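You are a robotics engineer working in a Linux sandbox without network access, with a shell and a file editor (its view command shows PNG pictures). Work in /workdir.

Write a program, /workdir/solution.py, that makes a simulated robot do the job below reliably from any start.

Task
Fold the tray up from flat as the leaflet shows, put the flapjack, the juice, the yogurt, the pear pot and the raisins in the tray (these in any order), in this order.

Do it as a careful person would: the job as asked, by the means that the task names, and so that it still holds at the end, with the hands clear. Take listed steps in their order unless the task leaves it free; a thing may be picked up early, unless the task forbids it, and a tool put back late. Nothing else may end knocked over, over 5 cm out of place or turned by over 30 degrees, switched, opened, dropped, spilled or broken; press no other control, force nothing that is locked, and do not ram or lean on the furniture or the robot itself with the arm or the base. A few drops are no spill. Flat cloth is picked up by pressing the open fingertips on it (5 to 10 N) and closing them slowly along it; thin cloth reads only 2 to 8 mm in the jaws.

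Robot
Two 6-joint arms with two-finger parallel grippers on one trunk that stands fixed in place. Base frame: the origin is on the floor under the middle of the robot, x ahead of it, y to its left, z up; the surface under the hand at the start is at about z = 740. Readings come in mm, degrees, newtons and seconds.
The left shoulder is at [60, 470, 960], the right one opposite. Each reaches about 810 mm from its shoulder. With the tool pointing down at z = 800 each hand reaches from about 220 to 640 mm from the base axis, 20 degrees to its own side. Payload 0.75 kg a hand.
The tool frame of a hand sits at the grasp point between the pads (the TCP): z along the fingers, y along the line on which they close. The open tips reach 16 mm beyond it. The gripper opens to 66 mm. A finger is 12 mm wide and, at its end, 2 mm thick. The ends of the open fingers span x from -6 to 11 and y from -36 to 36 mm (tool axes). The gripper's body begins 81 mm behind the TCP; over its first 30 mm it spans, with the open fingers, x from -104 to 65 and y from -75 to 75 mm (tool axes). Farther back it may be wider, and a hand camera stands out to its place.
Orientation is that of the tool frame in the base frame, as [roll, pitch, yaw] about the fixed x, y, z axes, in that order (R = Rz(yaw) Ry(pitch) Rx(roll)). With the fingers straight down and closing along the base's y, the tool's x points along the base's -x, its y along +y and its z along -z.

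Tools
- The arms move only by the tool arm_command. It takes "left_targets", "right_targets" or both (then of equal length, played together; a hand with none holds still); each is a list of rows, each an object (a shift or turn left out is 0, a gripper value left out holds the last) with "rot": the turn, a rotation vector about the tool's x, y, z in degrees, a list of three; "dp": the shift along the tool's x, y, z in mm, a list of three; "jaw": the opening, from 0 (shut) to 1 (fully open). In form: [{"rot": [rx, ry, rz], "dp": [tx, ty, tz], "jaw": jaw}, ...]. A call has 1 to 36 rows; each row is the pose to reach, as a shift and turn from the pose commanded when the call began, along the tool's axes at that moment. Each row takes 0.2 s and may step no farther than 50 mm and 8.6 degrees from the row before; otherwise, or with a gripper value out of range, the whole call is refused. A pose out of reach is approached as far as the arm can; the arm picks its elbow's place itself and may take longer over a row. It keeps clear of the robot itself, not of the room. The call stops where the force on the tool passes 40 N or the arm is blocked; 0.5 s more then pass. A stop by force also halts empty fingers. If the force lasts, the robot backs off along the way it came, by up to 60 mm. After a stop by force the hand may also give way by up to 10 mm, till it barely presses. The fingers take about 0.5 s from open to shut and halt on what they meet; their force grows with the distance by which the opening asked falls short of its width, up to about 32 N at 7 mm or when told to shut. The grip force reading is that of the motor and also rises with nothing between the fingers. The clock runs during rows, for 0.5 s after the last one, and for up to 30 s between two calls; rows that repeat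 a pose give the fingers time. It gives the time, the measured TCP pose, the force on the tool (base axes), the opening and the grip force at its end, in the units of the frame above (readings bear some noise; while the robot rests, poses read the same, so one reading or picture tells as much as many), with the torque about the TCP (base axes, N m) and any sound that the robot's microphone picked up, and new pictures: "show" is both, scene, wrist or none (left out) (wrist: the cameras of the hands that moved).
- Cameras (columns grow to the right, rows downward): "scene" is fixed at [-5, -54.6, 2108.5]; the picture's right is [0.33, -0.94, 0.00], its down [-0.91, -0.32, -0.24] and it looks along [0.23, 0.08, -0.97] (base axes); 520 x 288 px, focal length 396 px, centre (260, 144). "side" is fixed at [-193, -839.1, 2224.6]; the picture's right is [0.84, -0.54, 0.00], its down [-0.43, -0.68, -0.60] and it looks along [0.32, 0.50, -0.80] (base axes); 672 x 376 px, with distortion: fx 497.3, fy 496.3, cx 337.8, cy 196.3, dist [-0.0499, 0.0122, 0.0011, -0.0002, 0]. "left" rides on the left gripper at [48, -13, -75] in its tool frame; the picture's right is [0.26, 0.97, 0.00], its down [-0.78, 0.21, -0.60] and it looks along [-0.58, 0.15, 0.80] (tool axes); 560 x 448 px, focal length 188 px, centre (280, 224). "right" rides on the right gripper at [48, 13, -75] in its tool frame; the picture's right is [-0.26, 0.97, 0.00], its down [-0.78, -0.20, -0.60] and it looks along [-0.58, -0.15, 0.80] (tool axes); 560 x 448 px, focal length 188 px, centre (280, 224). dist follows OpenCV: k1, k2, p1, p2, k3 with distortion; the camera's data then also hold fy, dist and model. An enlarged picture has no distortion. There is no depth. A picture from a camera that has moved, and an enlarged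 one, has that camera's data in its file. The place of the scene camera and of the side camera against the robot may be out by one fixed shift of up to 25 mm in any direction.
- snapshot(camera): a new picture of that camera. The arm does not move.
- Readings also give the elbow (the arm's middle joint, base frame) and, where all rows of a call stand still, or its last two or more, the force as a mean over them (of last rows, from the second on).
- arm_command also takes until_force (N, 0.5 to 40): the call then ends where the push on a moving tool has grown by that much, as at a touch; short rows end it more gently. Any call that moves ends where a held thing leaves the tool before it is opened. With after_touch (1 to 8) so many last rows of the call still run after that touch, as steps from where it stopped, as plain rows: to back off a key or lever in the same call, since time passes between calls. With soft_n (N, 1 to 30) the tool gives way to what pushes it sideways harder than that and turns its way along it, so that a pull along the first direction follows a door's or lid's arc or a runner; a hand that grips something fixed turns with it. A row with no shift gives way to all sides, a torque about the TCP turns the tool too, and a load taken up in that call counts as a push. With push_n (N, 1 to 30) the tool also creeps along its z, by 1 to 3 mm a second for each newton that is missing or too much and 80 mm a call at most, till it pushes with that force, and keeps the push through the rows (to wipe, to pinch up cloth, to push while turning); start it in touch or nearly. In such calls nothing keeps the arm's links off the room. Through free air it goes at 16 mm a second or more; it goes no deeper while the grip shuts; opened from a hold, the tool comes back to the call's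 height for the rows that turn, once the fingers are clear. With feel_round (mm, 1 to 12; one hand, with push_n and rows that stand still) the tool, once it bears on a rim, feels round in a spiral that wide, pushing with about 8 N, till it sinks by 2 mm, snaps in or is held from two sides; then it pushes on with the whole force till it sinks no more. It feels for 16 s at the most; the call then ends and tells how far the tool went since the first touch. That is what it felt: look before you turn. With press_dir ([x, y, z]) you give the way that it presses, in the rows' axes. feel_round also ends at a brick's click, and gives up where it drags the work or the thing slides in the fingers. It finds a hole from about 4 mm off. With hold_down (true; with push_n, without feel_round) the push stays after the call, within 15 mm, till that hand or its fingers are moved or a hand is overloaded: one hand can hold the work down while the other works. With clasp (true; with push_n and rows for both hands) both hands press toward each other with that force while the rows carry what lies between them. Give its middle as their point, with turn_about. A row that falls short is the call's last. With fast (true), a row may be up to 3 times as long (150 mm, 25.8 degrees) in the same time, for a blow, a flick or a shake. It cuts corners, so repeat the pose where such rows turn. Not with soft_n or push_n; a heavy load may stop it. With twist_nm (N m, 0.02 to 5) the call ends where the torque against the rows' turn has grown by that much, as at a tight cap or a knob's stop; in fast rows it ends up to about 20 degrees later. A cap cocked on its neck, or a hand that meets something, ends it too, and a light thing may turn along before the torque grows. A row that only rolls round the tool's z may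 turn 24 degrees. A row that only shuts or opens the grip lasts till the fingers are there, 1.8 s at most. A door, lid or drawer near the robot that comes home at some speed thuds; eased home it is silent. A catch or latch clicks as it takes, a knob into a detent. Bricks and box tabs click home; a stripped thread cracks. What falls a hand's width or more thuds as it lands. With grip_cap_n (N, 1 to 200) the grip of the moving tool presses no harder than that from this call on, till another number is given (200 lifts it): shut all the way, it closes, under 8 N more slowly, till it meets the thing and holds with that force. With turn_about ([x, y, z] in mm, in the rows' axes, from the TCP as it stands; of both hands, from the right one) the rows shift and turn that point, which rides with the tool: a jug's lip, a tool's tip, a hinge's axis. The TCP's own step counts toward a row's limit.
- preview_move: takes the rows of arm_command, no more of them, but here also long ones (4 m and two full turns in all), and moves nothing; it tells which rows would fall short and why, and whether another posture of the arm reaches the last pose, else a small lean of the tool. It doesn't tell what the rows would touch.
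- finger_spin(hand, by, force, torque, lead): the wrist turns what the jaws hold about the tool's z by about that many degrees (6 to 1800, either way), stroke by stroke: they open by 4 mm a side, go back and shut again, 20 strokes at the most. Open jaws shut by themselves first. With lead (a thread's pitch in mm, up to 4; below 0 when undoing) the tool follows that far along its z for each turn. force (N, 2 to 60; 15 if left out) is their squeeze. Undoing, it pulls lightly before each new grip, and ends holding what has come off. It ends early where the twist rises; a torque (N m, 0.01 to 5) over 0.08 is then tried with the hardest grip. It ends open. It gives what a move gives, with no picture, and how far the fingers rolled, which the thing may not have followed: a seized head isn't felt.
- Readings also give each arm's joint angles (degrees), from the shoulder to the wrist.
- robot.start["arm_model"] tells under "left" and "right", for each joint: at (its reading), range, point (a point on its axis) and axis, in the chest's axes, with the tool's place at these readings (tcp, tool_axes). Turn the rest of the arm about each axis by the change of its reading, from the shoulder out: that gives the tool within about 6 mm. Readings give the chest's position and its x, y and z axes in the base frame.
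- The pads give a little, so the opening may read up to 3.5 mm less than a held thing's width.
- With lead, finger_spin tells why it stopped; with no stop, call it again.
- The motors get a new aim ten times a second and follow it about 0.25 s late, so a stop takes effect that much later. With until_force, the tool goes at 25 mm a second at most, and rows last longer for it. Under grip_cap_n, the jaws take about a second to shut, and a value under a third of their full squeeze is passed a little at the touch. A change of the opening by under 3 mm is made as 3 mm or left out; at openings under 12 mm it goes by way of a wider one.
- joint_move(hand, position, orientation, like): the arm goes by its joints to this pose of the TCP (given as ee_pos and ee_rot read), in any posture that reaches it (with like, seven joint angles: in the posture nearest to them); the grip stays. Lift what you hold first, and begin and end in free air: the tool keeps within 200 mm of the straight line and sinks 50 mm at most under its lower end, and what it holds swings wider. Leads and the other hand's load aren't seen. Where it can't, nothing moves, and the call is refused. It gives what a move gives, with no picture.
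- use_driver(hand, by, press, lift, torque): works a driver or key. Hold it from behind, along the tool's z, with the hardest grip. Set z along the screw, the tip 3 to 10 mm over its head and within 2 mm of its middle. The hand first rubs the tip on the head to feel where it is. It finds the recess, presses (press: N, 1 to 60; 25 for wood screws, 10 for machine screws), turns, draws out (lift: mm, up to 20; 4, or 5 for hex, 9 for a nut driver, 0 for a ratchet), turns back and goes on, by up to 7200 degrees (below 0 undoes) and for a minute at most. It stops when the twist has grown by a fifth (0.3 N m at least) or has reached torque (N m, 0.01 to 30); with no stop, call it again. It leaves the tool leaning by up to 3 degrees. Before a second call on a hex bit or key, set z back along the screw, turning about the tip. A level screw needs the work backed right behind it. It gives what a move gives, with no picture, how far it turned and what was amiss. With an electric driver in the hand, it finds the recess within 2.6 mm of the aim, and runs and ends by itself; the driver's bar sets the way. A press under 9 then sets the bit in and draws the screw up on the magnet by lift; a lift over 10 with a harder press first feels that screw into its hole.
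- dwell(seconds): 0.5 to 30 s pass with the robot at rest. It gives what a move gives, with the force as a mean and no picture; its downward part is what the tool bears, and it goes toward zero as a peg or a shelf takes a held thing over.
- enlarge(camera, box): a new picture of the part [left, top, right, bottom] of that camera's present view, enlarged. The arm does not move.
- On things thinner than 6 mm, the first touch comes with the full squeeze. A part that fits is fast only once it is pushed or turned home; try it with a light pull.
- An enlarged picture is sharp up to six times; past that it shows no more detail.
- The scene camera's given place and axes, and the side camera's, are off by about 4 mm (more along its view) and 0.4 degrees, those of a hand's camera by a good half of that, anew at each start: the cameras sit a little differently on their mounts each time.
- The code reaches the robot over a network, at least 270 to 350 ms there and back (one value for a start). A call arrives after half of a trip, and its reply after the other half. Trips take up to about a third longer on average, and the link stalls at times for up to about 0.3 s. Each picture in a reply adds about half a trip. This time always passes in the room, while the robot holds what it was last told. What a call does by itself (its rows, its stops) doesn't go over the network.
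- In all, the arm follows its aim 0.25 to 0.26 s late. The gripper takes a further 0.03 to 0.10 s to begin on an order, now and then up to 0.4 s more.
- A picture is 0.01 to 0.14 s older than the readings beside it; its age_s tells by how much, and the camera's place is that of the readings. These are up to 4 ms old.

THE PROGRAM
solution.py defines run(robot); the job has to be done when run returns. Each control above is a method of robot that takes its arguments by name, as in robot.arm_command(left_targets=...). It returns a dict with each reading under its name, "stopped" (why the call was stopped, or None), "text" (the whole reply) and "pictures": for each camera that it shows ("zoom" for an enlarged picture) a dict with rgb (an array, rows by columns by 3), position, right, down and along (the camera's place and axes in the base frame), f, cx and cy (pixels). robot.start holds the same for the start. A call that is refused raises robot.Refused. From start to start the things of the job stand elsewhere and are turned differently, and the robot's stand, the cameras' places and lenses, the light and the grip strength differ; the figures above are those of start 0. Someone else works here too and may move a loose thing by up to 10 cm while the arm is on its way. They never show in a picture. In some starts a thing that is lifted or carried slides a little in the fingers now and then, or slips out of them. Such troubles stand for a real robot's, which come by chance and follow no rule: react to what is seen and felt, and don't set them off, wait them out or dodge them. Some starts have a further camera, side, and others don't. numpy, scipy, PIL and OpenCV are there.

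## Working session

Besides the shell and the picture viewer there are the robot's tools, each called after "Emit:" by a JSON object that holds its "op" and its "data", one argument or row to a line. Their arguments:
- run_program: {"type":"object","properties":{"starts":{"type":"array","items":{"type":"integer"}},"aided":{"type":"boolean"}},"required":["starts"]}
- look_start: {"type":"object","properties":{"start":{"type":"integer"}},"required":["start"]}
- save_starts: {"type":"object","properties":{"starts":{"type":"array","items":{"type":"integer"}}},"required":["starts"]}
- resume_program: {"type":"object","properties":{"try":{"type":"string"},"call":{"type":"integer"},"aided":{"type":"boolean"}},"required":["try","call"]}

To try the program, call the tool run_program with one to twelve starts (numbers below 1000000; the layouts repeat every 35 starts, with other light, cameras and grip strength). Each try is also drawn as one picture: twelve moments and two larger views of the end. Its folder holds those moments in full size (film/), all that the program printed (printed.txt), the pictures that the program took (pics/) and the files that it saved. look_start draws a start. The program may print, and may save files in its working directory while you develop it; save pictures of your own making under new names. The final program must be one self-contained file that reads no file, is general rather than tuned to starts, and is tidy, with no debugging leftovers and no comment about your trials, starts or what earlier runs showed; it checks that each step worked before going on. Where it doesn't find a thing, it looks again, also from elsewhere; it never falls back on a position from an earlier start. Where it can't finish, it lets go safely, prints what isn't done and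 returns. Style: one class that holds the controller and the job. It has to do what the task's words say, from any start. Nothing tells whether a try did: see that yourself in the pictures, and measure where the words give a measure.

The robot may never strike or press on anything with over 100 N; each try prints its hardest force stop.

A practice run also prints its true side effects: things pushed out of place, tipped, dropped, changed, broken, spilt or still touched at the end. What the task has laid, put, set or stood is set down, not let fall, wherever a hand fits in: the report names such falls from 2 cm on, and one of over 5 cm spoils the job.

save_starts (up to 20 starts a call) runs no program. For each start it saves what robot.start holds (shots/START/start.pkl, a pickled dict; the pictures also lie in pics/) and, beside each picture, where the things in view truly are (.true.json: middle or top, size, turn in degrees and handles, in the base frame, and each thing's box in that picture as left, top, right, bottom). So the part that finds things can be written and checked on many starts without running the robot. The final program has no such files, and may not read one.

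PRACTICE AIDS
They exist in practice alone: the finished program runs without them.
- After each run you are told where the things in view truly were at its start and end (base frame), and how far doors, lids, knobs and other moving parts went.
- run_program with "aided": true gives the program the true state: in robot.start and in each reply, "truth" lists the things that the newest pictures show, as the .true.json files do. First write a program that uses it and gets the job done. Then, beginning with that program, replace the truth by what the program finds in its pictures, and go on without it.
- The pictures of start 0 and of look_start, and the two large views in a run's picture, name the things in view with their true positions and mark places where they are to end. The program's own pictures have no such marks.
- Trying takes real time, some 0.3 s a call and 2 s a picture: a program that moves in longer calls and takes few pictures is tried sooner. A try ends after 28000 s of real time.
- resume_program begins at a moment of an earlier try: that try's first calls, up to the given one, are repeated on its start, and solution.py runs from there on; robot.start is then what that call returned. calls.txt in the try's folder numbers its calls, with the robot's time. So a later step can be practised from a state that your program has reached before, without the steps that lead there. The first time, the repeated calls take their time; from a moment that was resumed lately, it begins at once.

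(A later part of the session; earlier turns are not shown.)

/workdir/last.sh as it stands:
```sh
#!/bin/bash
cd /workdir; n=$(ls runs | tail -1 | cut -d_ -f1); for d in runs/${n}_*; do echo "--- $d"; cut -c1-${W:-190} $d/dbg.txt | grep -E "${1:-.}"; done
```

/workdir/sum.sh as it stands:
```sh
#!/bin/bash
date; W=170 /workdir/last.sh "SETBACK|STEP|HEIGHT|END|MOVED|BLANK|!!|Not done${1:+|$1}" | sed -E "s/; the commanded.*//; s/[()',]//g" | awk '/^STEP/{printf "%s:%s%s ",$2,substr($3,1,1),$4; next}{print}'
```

Emit:
{"op": "run_program", "data": {
  "starts": [15,23,3],
  "aided": true
}}

```text
start 15: the program ran to its end; ended at 1263 s after 676 calls; force stops 0; side effects: none; picture: runs/054_start15/film.png
truly, at the start (base frame, mm): tray middle [326.0, -91.0, 741.0], turned -94.0 degrees; flapjack middle [516.0, -149.0, 751.0], turned -21.0 degrees; tray inside top [330.0, -92.0, 743.0], turned -94.0 degrees; juice middle [393.0, 282.0, 792.0], turned -75.0 degrees; yogurt middle [266.0, -418.0, 783.0], turned -125.0 degrees; pear pot middle [388.0, -432.0, 764.0], turned -44.0 degrees; raisins middle [208.0, 176.0, 776.0], turned -131.0 degrees; tray left wall top middle [337.0, 78.0, 741.0], turned to 0.0 degrees (shut 90.0, open 0.0); tray left outer wall middle [335.0, 48.0, 741.0], turned to 0.0 degrees (shut 90.0, open 0.0); tray left inner wall middle [338.0, 107.0, 741.0], turned to 0.0 degrees (shut 90.0, open 0.0); tray left back ear middle [436.0, 46.0, 741.0], turned to 0.0 degrees (shut 90.0, open 0.0); tray left front ear middle [233.0, 59.0, 741.0], turned to 0.0 degrees (shut 90.0, open 0.0); tray back wall middle [429.0, -98.0, 741.0], turned to 0.0 degrees (shut 90.0, open 0.0); tray front wall middle [223.0, -85.0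, 741.0], turned to 0.0 degrees (shut 90.0, open 0.0); tray right back ear middle [418.0, -242.0, 741.0], turned to 0.0 degrees (shut 90.0, open 0.0); tray right inner wall middle [313.0, -290.0, 741.0], turned to 0.0 degrees (shut 90.0, open 0.0)
truly, at the end (base frame, mm): tray middle [395.0, -40.0, 741.0], turned -91.0 degrees; flapjack middle [395.0, -38.0, 754.0], turned -2.0 degrees; tray inside top [399.0, -40.0, 743.0], turned -91.0 degrees; juice middle [431.0, 11.0, 795.0], turned -91.0 degrees; yogurt middle [358.0, -94.0, 786.0], turned -124.0 degrees; pear pot middle [420.0, -95.0, 767.0], turned -91.0 degrees; raisins middle [365.0, 15.0, 779.0], turned 180.0 degrees; tray right wall top middle [392.0, -150.0, 794.0], turned to 91.1 degrees (shut 90.0, open 0.0); tray right outer wall middle [392.0, -153.0, 768.0], turned to 89.5 degrees (shut 90.0, open 0.0); tray right inner wall middle [392.0, -146.0, 768.0], turned to 88.1 degrees (shut 90.0, open 0.0); tray right back ear middle [434.0, -151.0, 767.0], turned to 89.6 degrees (shut 90.0, open 0.0); tray left wall top middle [398.0, 71.0, 794.0], turned to 90.7 degrees (shut 90.0, open 0.0); tray left front ear middle [355.0, 71.0, 767.0], turned to 89.6 degrees (shut 90.0, open 0.0); tray left outer wall middle [398.0, 74.0, 768.0], turned to 89.5 degrees (shut 90.0, open 0.0); tray left inner wall middle [397.0, 67.0, 768.0], turned to 88.5 degrees (shut 90.0, open 0.0); tray left back ear middle [440.0, 69.0, 767.0], turned to 89.6 degrees (shut 90.0, open 0.0)
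truly, parts that move: tray left wall top turns from 90 (shut) to 0 (open) degrees: 0 at the start, 0 to 97.8 on the way, 90.7 at the end; tray left outer wall turns from 90 (shut) to 0 (open) degrees: 0 at the start, 0 to 90 on the way, 89.5 at the end; tray left inner wall turns from 90 (shut) to 0 (open) degrees: 0 at the start, 0 to 110.6 on the way, 88.5 at the end; tray left back ear turns from 90 (shut) to 0 (open) degrees: 0 at the start, -25.1 to 144.9 on the way, 89.6 at the end; tray left front ear turns from 90 (shut) to 0 (open) degrees: 0 at the start, -24.8 to 142.2 on the way, 89.6 at the end; tray back wall turns from 90 (shut) to 0 (open) degrees: 0 at the start, 0 to 145.2 on the way, 89.4 at the end; tray front wall turns from 90 (shut) to 0 (open) degrees: 0 at the start, 0 to 151.7 on the way, 89.4 at the end; tray right back ear turns from 90 (shut) to 0 (open) degrees: 0 at the start, -37.8 to 141.7 on the way, 89.6 at the end

start 23: the program ran to its end; ended at 989 s after 537 calls; force stops 0; side effects: none; picture: runs/054_start23/film.png
truly, at the start (base frame, mm): tray middle [402.0, -79.0, 741.0], turned 139.0 degrees; flapjack middle [542.0, -415.0, 751.0], turned 174.0 degrees; tray inside top [399.0, -82.0, 743.0], turned 139.0 degrees; juice middle [473.0, 291.0, 792.0], turned -93.0 degrees; yogurt middle [330.0, -370.0, 783.0], turned -162.0 degrees; pear pot middle [334.0, -514.0, 764.0], turned -144.0 degrees; raisins middle [327.0, 307.0, 776.0], turned 113.0 degrees; tray right outer wall middle [296.0, 12.0, 741.0], turned to 0.0 degrees (shut 90.0, open 0.0); tray right front ear middle [360.0, 92.0, 741.0], turned to 0.0 degrees (shut 90.0, open 0.0); tray right wall top middle [274.0, 32.0, 741.0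], turned to 0.0 degrees (shut 90.0, open 0.0); tray right inner wall middle [251.0, 51.0, 741.0], turned to 0.0 degrees (shut 90.0, open 0.0); tray front wall middle [470.0, -1.0, 741.0], turned to 0.0 degrees (shut 90.0, open 0.0); tray left back ear middle [445.0, -251.0, 741.0], turned to 0.0 degrees (shut 90.0, open 0.0); tray right back ear middle [226.0, -62.0, 741.0], turned to 0.0 degrees (shut 90.0, open 0.0); tray back wall middle [335.0, -158.0, 741.0], turned to 0.0 degrees (shut 90.0, open 0.0); tray left outer wall middle [508.0, -171.0, 741.0], turned to 0.0 degrees (shut 90.0, open 0.0)
truly, at the end (base frame, mm): tray middle [394.0, -41.0, 741.0], turned 89.0 degrees; flapjack middle [395.0, -41.0, 754.0], turned 179.0 degrees; tray inside top [390.0, -41.0, 743.0], turned 89.0 degrees; juice middle [426.0, 13.0, 795.0], turned -91.0 degrees; yogurt middle [358.0, -96.0, 786.0], turned -163.0 degrees; pear pot middle [418.0, -96.0, 767.0], turned 175.0 degrees; raisins middle [363.0, 17.0, 779.0], turned 90.0 degrees; tray left wall top middle [392.0, -151.0, 794.0], turned to 90.4 degrees (shut 90.0, open 0.0); tray left outer wall middle [392.0, -155.0, 768.0], turned to 89.5 degrees (shut 90.0, open 0.0); tray left back ear middle [350.0, -151.0, 767.0], turned to 89.6 degrees (shut 90.0, open 0.0); tray left inner wall middle [392.0, -147.0, 768.0], turned to 88.9 degrees (shut 90.0, open 0.0); tray left front ear middle [435.0, -152.0, 767.0], turned to 89.6 degrees (shut 90.0, open 0.0); tray right wall top middle [395.0, 69.0, 794.0], turned to 91.3 degrees (shut 90.0, open 0.0); tray right outer wall middle [395.0, 72.0, 768.0], turned to 89.5 degrees (shut 90.0, open 0.0); tray right back ear middle [353.0, 70.0, 767.0], turned to 89.6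 degrees (shut 90.0, open 0.0); tray right inner wall middle [395.0, 65.0, 768.0], turned to 87.9 degrees (shut 90.0, open 0.0)
truly, parts that move: tray right outer wall turns from 90 (shut) to 0 (open) degrees: 0 at the start, 0 to 90 on the way, 89.5 at the end; tray right front ear turns from 90 (shut) to 0 (open) degrees: 0 at the start, -26.2 to 142.1 on the way, 89.6 at the end; tray right wall top turns from 90 (shut) to 0 (open) degrees: 0 at the start, 0 to 98 on the way, 91.3 at the end; tray right inner wall turns from 90 (shut) to 0 (open) degrees: 0 at the start, 0 to 110.2 on the way, 87.9 at the end; tray front wall turns from 90 (shut) to 0 (open) degrees: 0 at the start, 0 to 145.6 on the way, 89.4 at the end; tray left back ear turns from 90 (shut) to 0 (open) degrees: 0 at the start, -50.8 to 142.9 on the way, 89.6 at the end; tray right back ear turns from 90 (shut) to 0 (open) degrees: 0 at the start, -26.5 to 145.1 on the way, 89.6 at the end; tray back wall turns from 90 (shut) to 0 (open) degrees: 0 at the start, 0 to 152.4 on the way, 89.4 at the end

start 3: the program ran to its end; ended at 840 s after 450 calls; force stops 0; side effects: none; picture: runs/054_start3/film.png
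truly, at the start (base frame, mm): tray middle [478.0, -33.0, 741.0], turned 85.0 degrees; flapjack middle [598.0, -297.0, 751.0], turned -132.0 degrees; tray inside top [474.0, -32.0, 743.0], turned 85.0 degrees; juice middle [630.0, 300.0, 792.0], turned -84.0 degrees; yogurt middle [706.0, -280.0, 783.0], turned 161.0 degrees; pear pot middle [446.0, -354.0, 764.0], turned -98.0 degrees; raisins middle [599.0, 230.0, 776.0], turned -77.0 degrees; tray left inner wall middle [459.0, -231.0, 741.0], turned to 0.0 degrees (shut 90.0, open 0.0); tray left wall top middle [462.0, -202.0, 741.0], turned to 0.0 degrees (shut 90.0, open 0.0); tray left back ear middle [363.0, -167.0, 741.0], turned to 0.0 degrees (shut 90.0, open 0.0); tray left outer wall middle [465.0, -172.0, 741.0], turned to 0.0 degrees (shut 90.0, open 0.0); tray left front ear middle [566.0, -186.0, 741.0], turned to 0.0 degrees (shut 90.0, open 0.0); tray back wall middle [375.0, -23.0, 741.0], turned to 0.0 degrees (shut 90.0, open 0.0); tray front wall middle [581.0, -42.0, 741.0], turned to 0.0 degrees (shut 90.0, open 0.0)
truly, at the end (base frame, mm): tray middle [392.0, -47.0, 741.0], turned 87.0 degrees; flapjack middle [392.0, -49.0, 754.0], turned 177.0 degrees; tray inside top [388.0, -47.0, 743.0], turned 87.0 degrees; juice middle [429.0, 12.0, 795.0], turned -93.0 degrees; yogurt middle [359.0, -95.0, 786.0], turned 146.0 degrees; pear pot middle [416.0, -105.0, 767.0], turned -144.0 degrees; raisins middle [365.0, 11.0, 779.0], turned -94.0 degrees; tray left wall top middle [386.0, -157.0, 795.0], turned to 88.8 degrees (shut 90.0, open 0.0); tray left outer wall middle [386.0, -161.0, 768.0], turned to 89.5 degrees (shut 90.0, open 0.0); tray left back ear middle [344.0, -155.0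, 767.0], turned to 89.6 degrees (shut 90.0, open 0.0); tray left inner wall middle [386.0, -154.0, 768.0], turned to 90.4 degrees (shut 90.0, open 0.0); tray left front ear middle [429.0, -159.0, 767.0], turned to 89.6 degrees (shut 90.0, open 0.0); tray right wall top middle [397.0, 63.0, 794.0], turned to 90.6 degrees (shut 90.0, open 0.0); tray right back ear middle [354.0, 65.0, 767.0], turned to 89.6 degrees (shut 90.0, open 0.0); tray right outer wall middle [397.0, 66.0, 768.0], turned to 89.5 degrees (shut 90.0, open 0.0); tray right inner wall middle [397.0, 59.0, 768.0], turned to 88.6 degrees (shut 90.0, open 0.0)
truly, parts that move: tray left inner wall turns from 90 (shut) to 0 (open) degrees: 0 at the start, 0 to 109 on the way, 90.4 at the end; tray left wall top turns from 90 (shut) to 0 (open) degrees: 0 at the start, 0 to 88.8 on the way, 88.8 at the end; tray left back ear turns from 90 (shut) to 0 (open) degrees: 0 at the start, -53.3 to 156 on the way, 89.6 at the end; tray left outer wall turns from 90 (shut) to 0 (open) degrees: 0 at the start, 0 to 89.9 on the way, 89.5 at the end; tray left front ear turns from 90 (shut) to 0 (open) degrees: 0 at the start, -36.4 to 143.2 on the way, 89.6 at the end; tray back wall turns from 90 (shut) to 0 (open) degrees: 0 at the start, 0 to 153.1 on the way, 89.4 at the end; tray front wall turns from 90 (shut) to 0 (open) degrees: 0 at the start, 0 to 144 on the way, 89.4 at the end; tray right inner wall turns from 90 (shut) to 0 (open) degrees: 0 at the start, 0 to 110 on the way, 88.6 at the end
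```

```bash
cd /workdir && ./sum.sh
```

```text
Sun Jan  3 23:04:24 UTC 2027
--- runs/054_start15
MOVED raisins [203.5 178.5 776. ] [203.6 179.  776. ]
MOVED raisins [203.6 179.  776. ] [203.3 178.5 776. ]
MOVED raisins [203.3 178.5 776. ] [203.1 178.8 776. ]
   !! 89 left hand out of reach approached as far as the arm can: row 5 row 5: the arm would meet the robots body; short by 3.0 mm and 0.0 degrees
SETBACK a move ended early: out of reach
   !! 123 left hand out of reach approached as far as the arm can: row 5 row 5: the arm would meet the robots body; short by 5.0 mm and 0.0 degrees
SETBACK a move ended early: out of reach
   !! 128 left hand out of reach approached as far as the arm can: row 5 row 5: the arm would meet the robots body; short by 7.0 mm and 0.0 degrees
SETBACK a move ended early: out of reach
   !! 133 left hand out of reach approached as far as the arm can: row 5 row 5: the arm would meet the robots body; short by 9.0 mm and 0.0 degrees
SETBACK a move ended early: out of reach
   !! 138 left hand out of reach approached as far as the arm can: row 5 row 5: the arm would meet the robots body; short by 3.0 mm and 0.0 degrees
SETBACK a move ended early: out of reach
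   !! 143 left hand out of reach approached as far as the arm can: row 5 row 5: the arm would meet the robots body; short by 7.0 mm and 0.0 degrees
SETBACK a move ended early: out of reach
   !! 148 left hand out of reach approached as far as the arm can: row 5 row 5: the arm would meet the robots body; short by 8.0 mm and 0.0 degrees
SETBACK a move ended early: out of reach
   !! 153 left hand out of reach approached as far as the arm can: row 5 row 5: the arm would meet the robots body; short by 4.0 mm and 0.0 degrees
SETBACK a move ended early: out of reach
   !! 158 left hand out of reach approached as far as the arm can: row 5 row 5: the arm would meet the robots body; short by 5.0 mm and 0.0 degrees
SETBACK a move ended early: out of reach
   !! 163 left hand out of reach approached as far as the arm can: row 4 row 4: the arm would meet the robots body; short by 7.0 mm and 0.0 degrees
SETBACK a move ended early: out of reach
BLANK left meant [398.  -45.  -93.2] seen [391.1 -49.4] -96.6 [392.0 -53.0 741.0] -97.0 t 275.9
MOVED raisins [203.9 178.4 776. ] [203.7 178.9 776. ]
MOVED raisins [203.7 178.9 776. ] [203.6 179.  776. ]
BLANK left meant [381.8 -48.9 -90. ] seen [379.5 -49.4] -90.4 [380.0 -53.0 742.0] -91.0 t 336.1
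BLANK left meant [398.  -45.  -90.4] seen [400.1 -43.4] -90.7 [401.0 -46.0 741.0] -91.0 t 351.9
lift_ear:r1 start_wall:r1 raise_wall:r1 lift_ear:r-1 start_wall:r-1 raise_wall:r-1 fold_ear:r1 fold_ear:r-1 fold_ear:l1 fold_ear:l-1 lift_flap:l raise_end:l lock_end:l    !! 396 heard: click click
HEIGHT 53.06842370811819 2
lift_flap:r raise_end:r lock_end:r    !! 464 heard: click click
HEIGHT 52.29765309054824 2
SETBACK the tray has been moved
SETBACK the tray has been moved
SETBACK the tray has been moved
SETBACK the tray has been moved
SETBACK the tray has been moved
SETBACK the tray has been moved
END {yogurt raisins flapjack juice pear pot} the tray has been moved 1262.9
--- runs/054_start23
BLANK right meant [ 339.9 -104.2  -90. ] seen [ 290.6 -137.6] -76.3 [293.0 -141.0 742.0] 104.0 t 224.5
BLANK right meant [ 271.7 -139.9  -90. ] seen [ 264.9 -136.9] -90.0 [266.0 -140.0 741.0] 90.0 t 271.4
BLANK left meant [398. -45. -90.] seen [390.4 -53.1] -96.1 [392.0 -54.0 741.0] 84.0 t 294.4
BLANK left meant [381.9 -52.6 -90. ] seen [379.6 -54.1] -90.3 [381.0 -55.0 742.0] 90.0 t 309.1
BLANK left meant [398.  -45.  -90.3] seen [401.8 -44.3] -90.8 [403.0 -45.0 741.0] 89.0 t 324.7
lift_ear:r1 start_wall:r1 raise_wall:r1 lift_ear:r-1 start_wall:r-1 raise_wall:r-1 fold_ear:r1 fold_ear:r-1 fold_ear:l1 fold_ear:l-1 lift_flap:l raise_end:l lock_end:l    !! 365 heard: click click
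HEIGHT 44.961848374989245 2
lift_flap:r raise_end:r lock_end:r HEIGHT 52.1649089555184 0
END {pear pot flapjack juice raisins yogurt} None 988.6
--- runs/054_start3
BLANK left meant [469.4 -32.5 -90. ] seen [466.4 -33.7] -89.8 [467.0 -34.0 742.0] 90.0 t 165.4
BLANK right meant [398.  -45.  -89.8] seen [392.  -51.9] -93.0 [393.0 -52.0 741.0] 87.0 t 186.0
lift_ear:r1 start_wall:r1 raise_wall:r1 lift_ear:r-1 start_wall:r-1 raise_wall:r-1 fold_ear:r1 fold_ear:r-1 fold_ear:l1 fold_ear:l-1 lift_flap:l raise_end:l lock_end:l    !! 284 heard: click click
HEIGHT 53.036776631813495 2
lift_flap:r raise_end:r lock_end:r    !! 343 heard: click click
HEIGHT 50.9837496049804 2
END {juice raisins pear pot yogurt flapjack} None 839.7
```

```bash
cd /workdir && wc -l src/*.py dev/*.py && cat mk.sh && cat src/a_head.py
```

```text
   175 src/a_head.py
   277 src/b_shapes.py
   178 src/c_motion.py
   182 src/d_look.py
   217 src/e_fold.py
   240 src/f_foods.py
   134 src/g_job.py
     1 dev/all.py
    34 dev/col.py
    21 dev/crop.py
    14 dev/cview.py
    18 dev/e1.py
    35 dev/e10.py
    22 dev/e11.py
    23 dev/e12.py
    41 dev/e13.py
    49 dev/e14.py
    13 dev/e15.py
    22 dev/e16.py
    34 dev/e17.py
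    22 dev/e18.py
    21 dev/e19.py
    20 dev/e2.py
    28 dev/e20.py
    25 dev/e3.py
    16 dev/e4.py
    13 dev/e5.py
    14 dev/e6.py
    18 dev/e7.py
    20 dev/e8.py
    23 dev/e9.py
    19 dev/f1.py
     5 dev/f2.py
    10 dev/f3.py
     9 dev/f4.py
    13 dev/f5.py
    21 dev/fake.py
    20 dev/fview.py
    17 dev/g1.py
     9 dev/g2.py
    22 dev/g3.py
     9 dev/g4.py
    18 dev/h1.py
    20 dev/h2.py
   124 dev/hooks.py
    28 dev/kin.py
    94 dev/lib0.py
    32 dev/lib1.py
    99 dev/lib2.py
    15 dev/mont.py
    12 dev/plot.py
    59 dev/pnp0.py
    20 dev/rect.py
    21 dev/replay.py
    11 dev/sweep.py
    10 dev/t1.py
    22 dev/t2.py
    21 dev/t3.py
    26 dev/t4.py
    22 dev/t5.py
    13 dev/t6.py
     8 dev/t7.py
    25 dev/t8.py
    11 dev/t9.py
  2815 total
#!/bin/bash
cd /workdir
if [ "$1" = final ]; then cat src/*.py > solution.py; else cat src/*.py dev/hooks.py dev/$1.py > solution.py; fi
python3 -c "import ast;ast.parse(open('solution.py').read())"
"""Folds the roll-end tray up from its flat blank and packs the five foods into it.

Lengths are in mm, angles in degrees, forces in N. The tray frame has its origin on the table
under the middle of the tray's floor, X along the tray to the robot's right and Y away from it.
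"""
from collections import Counter
from contextlib import contextmanager
from functools import lru_cache
from itertools import product
from types import SimpleNamespace

import cv2
import numpy as np
from scipy.ndimage import map_coordinates
from scipy.optimize import least_squares
from scipy.spatial.transform import Rotation

TABLE = 740.0
UP = np.array([0.0, 0.0, 1.0])
SIDE = {"right": 1, "left": -1}
OTHER = {"right": "left", "left": "right"}

# The blank: an ear's outline, and the end flap's panels with their length and half widths.
EAR = [(0, 2.7), (69, 2.7), (72.5, 6.5), (72.5, 35), (48, 47.2), (0, 51.3)]
FLAP = [("outer", 53.2, 77.8, 77.8), ("top", 6.7, 73.7, 73.7), ("inner", 51.4, 73.7, 71.0)]

# The way of the fingertip that rolls an inner wall in: X, height, the tool's lean and its opening.
ROLL = [(90, 92, 50, 66), (75, 82, 50, 66), (68, 68, 44, 66), (67, 54, 33, 59),
        (69, 42, 22, 52), (74, 30, 12, 44), (82, 20, 4, 36), (88, 11, 0, 30)]

# The foods, lowest first: hue (middle, half range) and least tint, size, height at which they are
# held, grip force and the turns by which they can topple; the round ones with (radius, height) profiles.
FOODS = {
    "flapjack": SimpleNamespace(hue=(122, 24), tint=0.22, size=(80, 36, 22), grip=17, squeeze=4,
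                                falls=[(90, 0, 0)], profile=None),
    "pear pot": SimpleNamespace(hue=(-110, 22), tint=0.45, size=(56, 56, 48), grip=42, squeeze=7,
                                falls=[(80, 0, 0), (180, 0, 0)], profile=[[(19, 0), (28, 48)]]),
    "raisins": SimpleNamespace(hue=(50, 22), tint=0.28, size=(52, 24, 72), grip=58, squeeze=6,
                               falls=[(90, 0, 0), (0, 90, 0)], profile=None),
    "yogurt": SimpleNamespace(hue=(0, 25), tint=0.25, size=(42, 42, 86), grip=47, squeeze=7,
                              falls=[(90, 0, 0)], profile=[[(20, 0), (21, 48), (12, 74)], [(15, 75), (15, 86)]]),
    "juice": SimpleNamespace(hue=(-60, 18), tint=0.7, size=(48, 38, 105), grip=88, squeeze=8,
                             falls=[(90, 0, 0), (0, 90, 0)], profile=None),
}
TABLE_CHROMA = np.array([-0.04, -0.22])
WHITE = np.array([0.05, 0.18])

# The room that the hands need for folding, as (low, high) corners in the tray frame.
WORK_ROOM = [((-262, -200, 0), (262, 200, 200)), ((-380, -30, 30), (380, 30, 200)), ((-380, -70, 100), (380, 110, 200))]
WALLS = [((-114, s * 77 - 2, 0), (114, s * 77 + 2, 57)) for s in (1, -1)] + \
        [((s * 110 - 5, -79, 0), (s * 110 + 5, 79, 57)) for s in (1, -1)]
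PLATE = ((-100, -660, TABLE), (172, 660, 835))
LEAFLET_LEAN = 30

# The arms: joint ranges, stiffness (N m per degree), and the lag that friction and weight cause.
RANGE = np.array([[-175, 175], [-104, 70], [2, 178], [-175, 175], [-105, 126], [-175, 175]], float)
STIFFNESS = np.array([3.5, 4.6, 4.0, 0.7, 0.65, 0.6])
LAG = np.array([0.18, 1.03, 0.48, 0.15, 0.3, 0.15])
SAG = np.array([0.0, 1.0, 0.3, 0.0, 0.0, 0.0])
LEAST_TURN = np.array([0.08, 0.08, 0.1, 0.2, 0.2, 0.4])
OPENING = 66.0
TIPS = np.array([2.5, 0.0, 16.0])
SIGHT = np.array([-0.15, 0.0, 0.99])
SAFE_HEIGHT = 160


class Setback(Exception):
    """A step did not work out."""


def sin(a):
    return np.sin(np.radians(a))


def cos(a):
    return np.cos(np.radians(a))


def tan(a):
    return np.tan(np.radians(a))


def bearing(v):
    return float(np.degrees(np.arctan2(v[1], v[0])))


def wrap(a, period=360.0):
    return (a + period / 2) % period - period / 2


def unit(v):
    return np.asarray(v, float) / np.linalg.norm(v)


def turn(vector):
    return Rotation.from_rotvec(vector, degrees=True).as_matrix()


def turn_vector(R):
    return Rotation.from_matrix(R).as_rotvec(degrees=True)


def about_y(a):
    return np.array([[cos(a), 0, sin(a)], [0, 1, 0], [-sin(a), 0, cos(a)]])


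def about_z(a):
    return np.array([[cos(a), -sin(a), 0], [sin(a), cos(a), 0], [0, 0, 1]])


def axes(z, x):
    """The tool orientation with the fingers along z and the camera's side toward x."""
    z = unit(z)
    x = unit(np.asarray(x, float) - z * np.dot(x, z))
    return np.column_stack([x, np.cross(z, x), z])


def orientations(leans):
    """The tool pointing down, or leaning every way by these angles, at every roll; each with its lean."""
    return [(lean, axes([tan(lean) * cos(heading), tan(lean) * sin(heading), -1], [cos(roll), sin(roll), 0]))
            for lean, heading in [(0, 0)] + [(lean, heading) for lean in leans for heading in range(0, 360, 45)]
            for roll in range(0, 360, 30)]


def forward(hand, q):
    """TCP position and orientation at joint angles q."""
    s = SIDE[hand]
    R = about_z(s * q[0]) @ about_y(q[1])
    p = np.array([60.0, -470.0 * s, 960.0]) + R @ [59.6, 0, 300]
    R = R @ about_y(q[2])
    p = p + 300 * R[:, 2]
    R = R @ about_z(s * q[3]) @ about_y(q[4]) @ about_z(s * q[5])
    return p + 200 * R[:, 2], R


def inverse(hand, p, R):
    """Joint angles, elbow up, for a TCP pose; None where the arm is too short."""
    s = SIDE[hand]
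    wrist = p - 200 * R[:, 2] - [60.0, -470.0 * s, 960.0]
    upper, lower, reach = np.hypot(59.6, 300), 300.0, np.linalg.norm(wrist)
    if not 60 < reach < upper + lower:
        return None
    q1 = bearing(wrist)
    slope = bearing((wrist[2], np.hypot(wrist[0], wrist[1])))
    shoulder = np.degrees(np.arccos((upper**2 + reach**2 - lower**2) / (2 * upper * reach)))
    elbow = np.degrees(np.arccos((lower**2 + reach**2 - upper**2) / (2 * lower * reach)))
    q2 = slope - shoulder - bearing((300, 59.6))
    q3 = slope + elbow - q2
    M = (about_z(q1) @ about_y(q2 + q3)).T @ R
    q5 = np.degrees(np.arccos(np.clip(M[2, 2], -1, 1)))
    return np.array([s * q1, q2, q3, s * bearing(M[:, 2]), q5, s * bearing((-M[2, 0], M[2, 1]))])


def jacobian(hand, q):
    """TCP shift (m) and turn (rad) for one radian of each joint."""
    p, R = forward(hand, q)
    moved = [forward(hand, q + 0.01 * step) for step in np.eye(6)]
    return np.array([np.r_[(a - p) / 1000 / np.radians(0.01), turn_vector(A @ R.T) / 0.01] for a, A in moved]).T


def digging(hand, tip, R, direction):
    """How much of the friction on fingertips that slide this way the soft arm turns into more pressure."""
    J = jacobian(hand, inverse(hand, tip - R @ TIPS, R))[:3]
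    give = (J / STIFFNESS) @ J.T
    return max(give[2] @ unit(direction) / give[2, 2], 0)


def rest_place(hand):
    return np.array([340, -440 * SIDE[hand], TABLE + 250])


def goal(tip=None, R=None, jaw=None, push=None):
    """A waypoint: place of the steered point, orientation, opening, force. None keeps the last."""
    return tip, R, jaw, push
```

```bash
cd /workdir && cat src/b_shapes.py
```

```text
# ---------------------------------------------------------------- shapes, as lists of convex parts


def slab(origin, u, v, corners):
    """A piece of card whose corners are given along the unit vectors u and v."""
    face = origin + np.array(corners, float) @ [u, v]
    normal = 1.4 * np.cross(u, v)
    return np.vstack([face + normal, face - normal])


def tray_shape(folds):
    """The tray's panels for these crease angles; a crease that is not named lies flat."""
    X, Y, base = np.eye(3)[0], np.eye(3)[1], 1.4 * UP
    parts = [slab(base, X, Y, [(x, y) for x in (-113.2, 113.2) for y in (-76.5, 76.5)])]
    for s in (1, -1):
        a = folds.get(("wall", s), 0)
        foot, up, inward = base + 76.5 * s * Y, s * cos(a) * Y + sin(a) * UP, cos(a) * UP - s * sin(a) * Y
        parts.append(slab(foot, X, up, [(x, y) for x in (-110, 110) for y in (0, 53.3)]))
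        for hand, e in SIDE.items():
            a = folds.get(("ear", hand, s), 0)
            parts.append(slab(foot + 110 * e * X, e * cos(a) * X + sin(a) * inward, up, EAR))
    for hand, e in SIDE.items():
        foot, a = base + 113.2 * e * X, 0
        for crease, length, near, far in FLAP:
            a += folds.get((crease, hand), 0)
            along = e * cos(a) * X + sin(a) * UP
            parts.append(slab(foot, along, Y, [(0, -near), (0, near), (length, far), (length, -far)]))
            foot = foot + length * along
    return parts


def box(low, high):
    return np.array([[x, y, z] for x in (low[0], high[0]) for y in (low[1], high[1]) for z in (low[2], high[2])], float)


def edge_points(corners, spacing):
    """Points along the edges of a box."""
    return np.vstack([np.linspace(corners[i], corners[j], 2 + int(np.linalg.norm(corners[j] - corners[i]) / spacing))
                      for i in range(8) for j in range(i) if i ^ j in (1, 2, 4)])


def food_shape(name):
    """The upright food about its middle."""
    food = FOODS[name]
    half = np.array(food.size) / 2
    if food.profile:
        return [np.array([[r * cos(a), r * sin(a), z - half[2]] for r, z in part for a in range(0, 360, 18)])
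                for part in food.profile]
    return [np.vstack([box(bevel - half, half - bevel) for bevel in 2.5 * (1 - np.eye(3))])]


def food_points(name):
    """Points over the surface of the upright food, about its middle."""
    half = np.array(FOODS[name].size) / 2
    return np.vstack(food_shape(name)) if FOODS[name].profile else edge_points(box(-half, half), 10)


def placed(parts, x, y, yaw):
    return [part @ about_z(yaw).T + [x, y, TABLE] for part in parts]


def block(low, high, position=np.zeros(3), R=np.eye(3), radius=0.0):
    """An obstacle: a box in the given frame, its edges along z rounded."""
    low, high = np.array(low, float), np.array(high, float)
    return position + R @ (low + high) / 2, R, (high - low) / 2 - [radius, radius, 0], radius


def distance(points, blocks):
    least = np.inf
    for centre, R, half, radius in blocks:
        beyond = np.maximum(np.abs((points - centre) @ R) - half, 0)
        least = min(least, np.hypot(np.maximum(np.hypot(beyond[:, 0], beyond[:, 1]) - radius, 0), beyond[:, 2]).min())
    return least


# ---------------------------------------------------------------- pictures


def colours(rgb, table):
    """Per-pixel masks of the table, the card and the foods, and the table's chroma in this picture."""
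    log = np.log(cv2.GaussianBlur(rgb.astype(np.float32), (0, 0), 0.6) + 6)
    chroma, light = log[..., ::2] - log[..., 1:2], log.mean(2)
    lit = (light[::3, ::3] > 4.3) & (light[::3, ::3] < 5.35)
    samples, level = chroma[::3, ::3][lit], 4.95
    for radius in (0.12, 0.12, 0.1, 0.08, 0.06, 0.06):
        near = np.linalg.norm(samples - table, axis=1) < radius
        if near.sum() > 200:
            table, level = np.median(samples[near], axis=0), np.median(light[::3, ::3][lit][near])
    chroma, light = chroma - table, light - level
    red, blue = np.moveaxis(chroma - WHITE, 2, 0)
    tint, hue = np.hypot(red, blue), np.degrees(np.arctan2(blue, red))
    masks = {"table": np.clip((0.22 - np.linalg.norm(chroma, axis=2)) / 0.14, 0, 1) * (light > -0.8),
             "tray": (chroma[..., 0] > 0.13) & (chroma[..., 1] < 0) & (chroma[..., 1] > -1.7 * chroma[..., 0]) & (light > -1.3)}
    for name, food in FOODS.items():
        off = np.abs(wrap(hue - food.hue[0])) - food.hue[1]
        sure = cv2.medianBlur(np.uint8((off < 0) & (tint > food.tint) & (light > -1.7)), 3)
        masks[name] = np.maximum(sure, 0.5 * ((off < 8) | (tint < 0.25)) * (light > -0.7) * (masks["table"] < 0.3))
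    return {name: mask.astype(np.float32) for name, mask in masks.items()}, table


def disc(diameter):
    return cv2.getStructuringElement(cv2.MORPH_ELLIPSE, (diameter, diameter))


def single_out(view, name, tray):
    """The view with the food's pale and shiny parts added to it, and with all but other foods counted as table."""
    card = view.masks["tray"] * cv2.dilate(fill(view.open.shape, [project(view, part) for part in tray]), disc(9))
    sure = np.uint8(view.masks[name] > 0.7)
    likely = (view.masks[name] > 0.3) & (card == 0) & (cv2.dilate(sure, disc(31)) > 0)
    body = cv2.morphologyEx(sure | likely, cv2.MORPH_CLOSE, disc(9)).astype(np.float32)
    others = cv2.dilate(np.uint8(np.max([view.masks[other] for other in FOODS if other != name], 0) > 0.7), disc(5))
    ground = np.max([view.masks["table"], card, 0.7 * view.open * (1 - others)], 0)
    return SimpleNamespace(**{**vars(view), "masks": {name: body, "table": ground * (1 - body)}})


def camera_axes(picture):
    return np.column_stack([picture["right"], picture["down"], picture["along"]])


def project(view, points):
    """Pixel places of points, which must lie in front of the camera."""
    local = (points - view.position) @ view.axes
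    return view.centre + view.f * local[..., :2] / np.maximum(local[..., 2:], 8)


def sample(image, pixels):
    return map_coordinates(image, [pixels[..., 1], pixels[..., 0]], order=1)


def fill(size, outlines):
    """The mask covered by the convex hulls of these pixel sets."""
    mask = np.zeros(size, np.uint8)
    for pixels in outlines:
        cv2.fillConvexPoly(mask, cv2.convexHull((np.clip(pixels, -2e4, 2e4) * 16).astype(np.int32)), 1, shift=4)
    return mask


def agreement(view, name, parts):
    """By how many pixels the thing's own colour outweighs the table's inside its silhouette."""
    evidence = view.masks[name] - view.masks["table"]
    return cv2.sumElems(cv2.bitwise_and(evidence, evidence, mask=fill(evidence.shape, [project(view, p) for p in parts])))[0]


def search(view, name, shape, middle, radius, yaws, cell):
    """Slides a shape's silhouette over the table; gives its best pose and how well that matches (up to 1)."""
    def shadow(part):
        return view.position[:2] + (part - view.position)[:, :2] * ((view.position[2] - TABLE) / (view.position[2] - part[:, 2:]))
    shadows = [[(shadow(part) - middle) / cell for part in placed(shape, *middle, yaw)] for yaw in yaws]
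    corners = np.vstack([np.vstack(parts) for parts in shadows])
    low, high, steps = np.floor(corners.min(0)) - 7, np.ceil(corners.max(0)) + 7, int(radius / cell)
    grid = np.stack(np.meshgrid(*(np.arange(a - steps, b + steps + 1) for a, b in zip(low, high))), -1) * cell + middle
    evidence = sample(view.masks[name] - view.masks["table"], project(view, np.dstack([grid, np.full(grid.shape[:2], TABLE)])))
    best = (-1, None)
    for yaw, parts in zip(yaws, shadows):
        inside = fill((high - low + 1).astype(int)[::-1], [part - low for part in parts])
        around = cv2.dilate(inside, np.ones((13, 13), np.uint8)) - inside
        template = (inside / inside.sum() - around / around.sum()).astype(np.float32) / 2
        _, score, _, at = cv2.minMaxLoc(cv2.matchTemplate(evidence, template, cv2.TM_CCORR))
        if score > best[0]:
            best = (score, np.r_[middle + (np.array(at) - steps) * cell, yaw])
    return best[1], best[0]


def match_outline(view, name, parts, reach):
    """Pairs points of the silhouette with the nearest place where the thing's colour ends on the table."""
    pixels = [project(view, part) for part in parts]
    size = view.masks[name].shape
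    first, second, share, normals, offset = [], [], [], [], 0
    for uv in pixels:
        hull = cv2.convexHull(uv.astype(np.float32), returnPoints=False)[:, 0]
        for a, b in zip(hull, np.roll(hull, -1)):
            side = uv[b] - uv[a]
            n = min(int(np.linalg.norm(side) / 4) + 1, 150)
            first += [offset + a] * n
            second += [offset + b] * n
            share += list((np.arange(n) + 0.5) / n)
            normals += [np.array([side[1], -side[0]]) / (np.linalg.norm(side) + 1e-9)] * n
        offset += len(uv)
    first, second, share, normals = np.array(first), np.array(second), np.array(share)[:, None], np.array(normals)
    vertices = np.vstack(parts)
    uv = project(view, vertices[first] * (1 - share) + vertices[second] * share)
    keep = (sample(view.open, uv) > 0.5) & (sample(fill(size, pixels), uv + 2 * normals) == 0)
    along = np.arange(-reach - 4, reach + 4.1, 0.5)
    lines = uv[keep, None] + along[:, None] * normals[keep, None]
    inside, outside = sample(view.masks[name], lines), sample(view.masks["table"], lines)
    at = np.arange(8, len(along) - 8)
    step = outside[:, at + 2] - outside[:, at - 2]
    clean = np.minimum(np.maximum(inside[:, at - 4], inside[:, at - 8]), np.minimum(outside[:, at + 4], outside[:, at + 8]))
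    score = (clean > 0.6) * step * np.exp(-(along[at] / reach) ** 2 / 2)
    best, found = at[score.argmax(1)], score.max(1) > 0.25
    window = np.take_along_axis(outside, best[:, None] + np.arange(-4, 5), 1)
    shift = along[best] + 2.25 - 0.5 * np.minimum(window / (window[:, -1:] + 1e-6), 1).sum(1)
    first, second, share, normals, uv = (a[keep][found] for a in (first, second, share, normals, uv))
    return SimpleNamespace(first=first, second=second, share=share, normals=normals,
                           pixels=uv + shift[found, None] * normals, sought=int(keep.sum()))


def misses(view, parts, pairs):
    """How far, in pixels, the silhouette's points lie outside the edges they are paired with."""
    vertices = np.vstack(parts)
    uv = project(view, vertices[pairs.first] * (1 - pairs.share) + vertices[pairs.second] * pairs.share)
    return np.sum((uv - pairs.pixels) * pairs.normals, 1)


def adjust(scene, pairs, x, start, spread, tolerance):
    """The numbers near `start` for which the views and parts made by `scene` fit their pairs, and the misses."""
    def residuals(y):
        return np.concatenate([misses(*seen, paired) + y[-1] for seen, paired in zip(scene(y[:-1]), pairs)]
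                              + [(y[:-1] - start) / spread, 3 * y[-1:]])
    result = least_squares(residuals, np.r_[x, 0], loss="cauchy", f_scale=tolerance, x_scale=np.r_[spread, 1], max_nfev=15)
    return result.x[:-1], np.abs(result.fun[:-len(result.x)])


def fit(name, scene, start, spread, reaches):
    """Pairs and adjusts in turn; gives the numbers, the pairs and the share of the visible outline that matches."""
    x = start
    for reach in reaches:
        pairs = [match_outline(view, name, parts, reach) for view, parts in scene(x)]
        x, errors = adjust(scene, pairs, x, start, spread, max(0.7, reach / 5))
    return x, pairs, np.sum(errors < 1.5) / max(sum(paired.sought for paired in pairs), 20)


def on_level(view, pixel, z):
    """The point at height z that this pixel shows, and the sine of the angle at which it is looked down on."""
    ray = unit(view.axes @ np.r_[(pixel - view.centre) / view.f, 1])
    return view.position + ray * (z - view.position[2]) / min(ray[2], -0.01), -ray[2]


def sightings(view, name, tray):
    """Where the food could be, judging by the patches of its colour: each with a score up to 1."""
    view, food, found = single_out(view, name, tray), FOODS[name], []
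    _, _, stats, middles = cv2.connectedComponentsWithStats(np.uint8(view.masks[name]))
    for area, middle in sorted(zip(stats[1:, 4], middles[1:]), key=lambda patch: -patch[0])[:4]:
        point, steepness = on_level(view, middle, TABLE + food.size[2] / 2)
        if area < 40 or steepness < 0.4 or not (150 < point[0] < 830 and abs(point[1]) < 780):
            continue
        for tilt in [np.eye(3)] + [turn(axis) for axis in food.falls]:
            shape = [part @ tilt.T for part in food_shape(name)]
            height = -np.vstack(shape)[:, 2].min()
            shape = [part + height * UP for part in shape]
            yaws = [0] if food.profile and abs(tilt[2, 2]) > 0.9 else range(0, 360 if food.profile else 180, 12)
            rough, score = search(view, name, shape, point[:2], 45, yaws, 2)
            if score > 0.4:
                pose, _, quality = fit(name, lambda x: [(view, placed(shape, *x))], rough, np.array([8, 8, 10]), (5, 3))
                found.append(SimpleNamespace(position=np.r_[pose[:2], TABLE + height], R=about_z(pose[2]) @ tilt,
                                             score=(score + quality) / 2, range=np.linalg.norm(point - view.position) / steepness))
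    return found


def shows(view, name, food):
    """Whether the food's colour fills a good part of the place where it should appear."""
    inside = fill(view.open.shape, [project(view, food.position + part @ food.R.T) for part in food_shape(name)]) * view.open
    return np.sum(inside * (view.masks[name] > 0.7)) > max(0.2 * inside.sum(), 60)


def moved_camera(view, position, axes):
    return SimpleNamespace(**{**vars(view), "position": position, "axes": axes})


def finger(side, opening):
    """The corners of one finger in the tool frame."""
    return np.array([[2.5 + x * half, side * (opening / 2 + y * thick), z] for x in (-1, 1) for y in (0, 1)
                     for z, half, thick in ((16, 6, 2), (-36, 21, 25), (-62, 22, 32))])


@lru_cache(None)
def hand_points(hand, opening):
    """Points over the surface of the gripper, in the tool frame."""
    blocks = [box((-20, -76, -100), (20, 76, -75)), box((-25, -30, -200), (25, 30, -100)),
              box((-104, -22, -150), (-60, 22, -105)), box((40, 0, -100), (65, 26 * SIDE[hand], -72))]
    points = [edge_points(corners, 20) for corners in blocks]
    for side in (1, -1):
        for edge in finger(side, opening).reshape(4, 3, 3):
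            points += [np.linspace(edge[0], edge[1], 10), np.linspace(edge[1], edge[2], 3)]
    return np.unique(np.vstack(points), axis=0)
```

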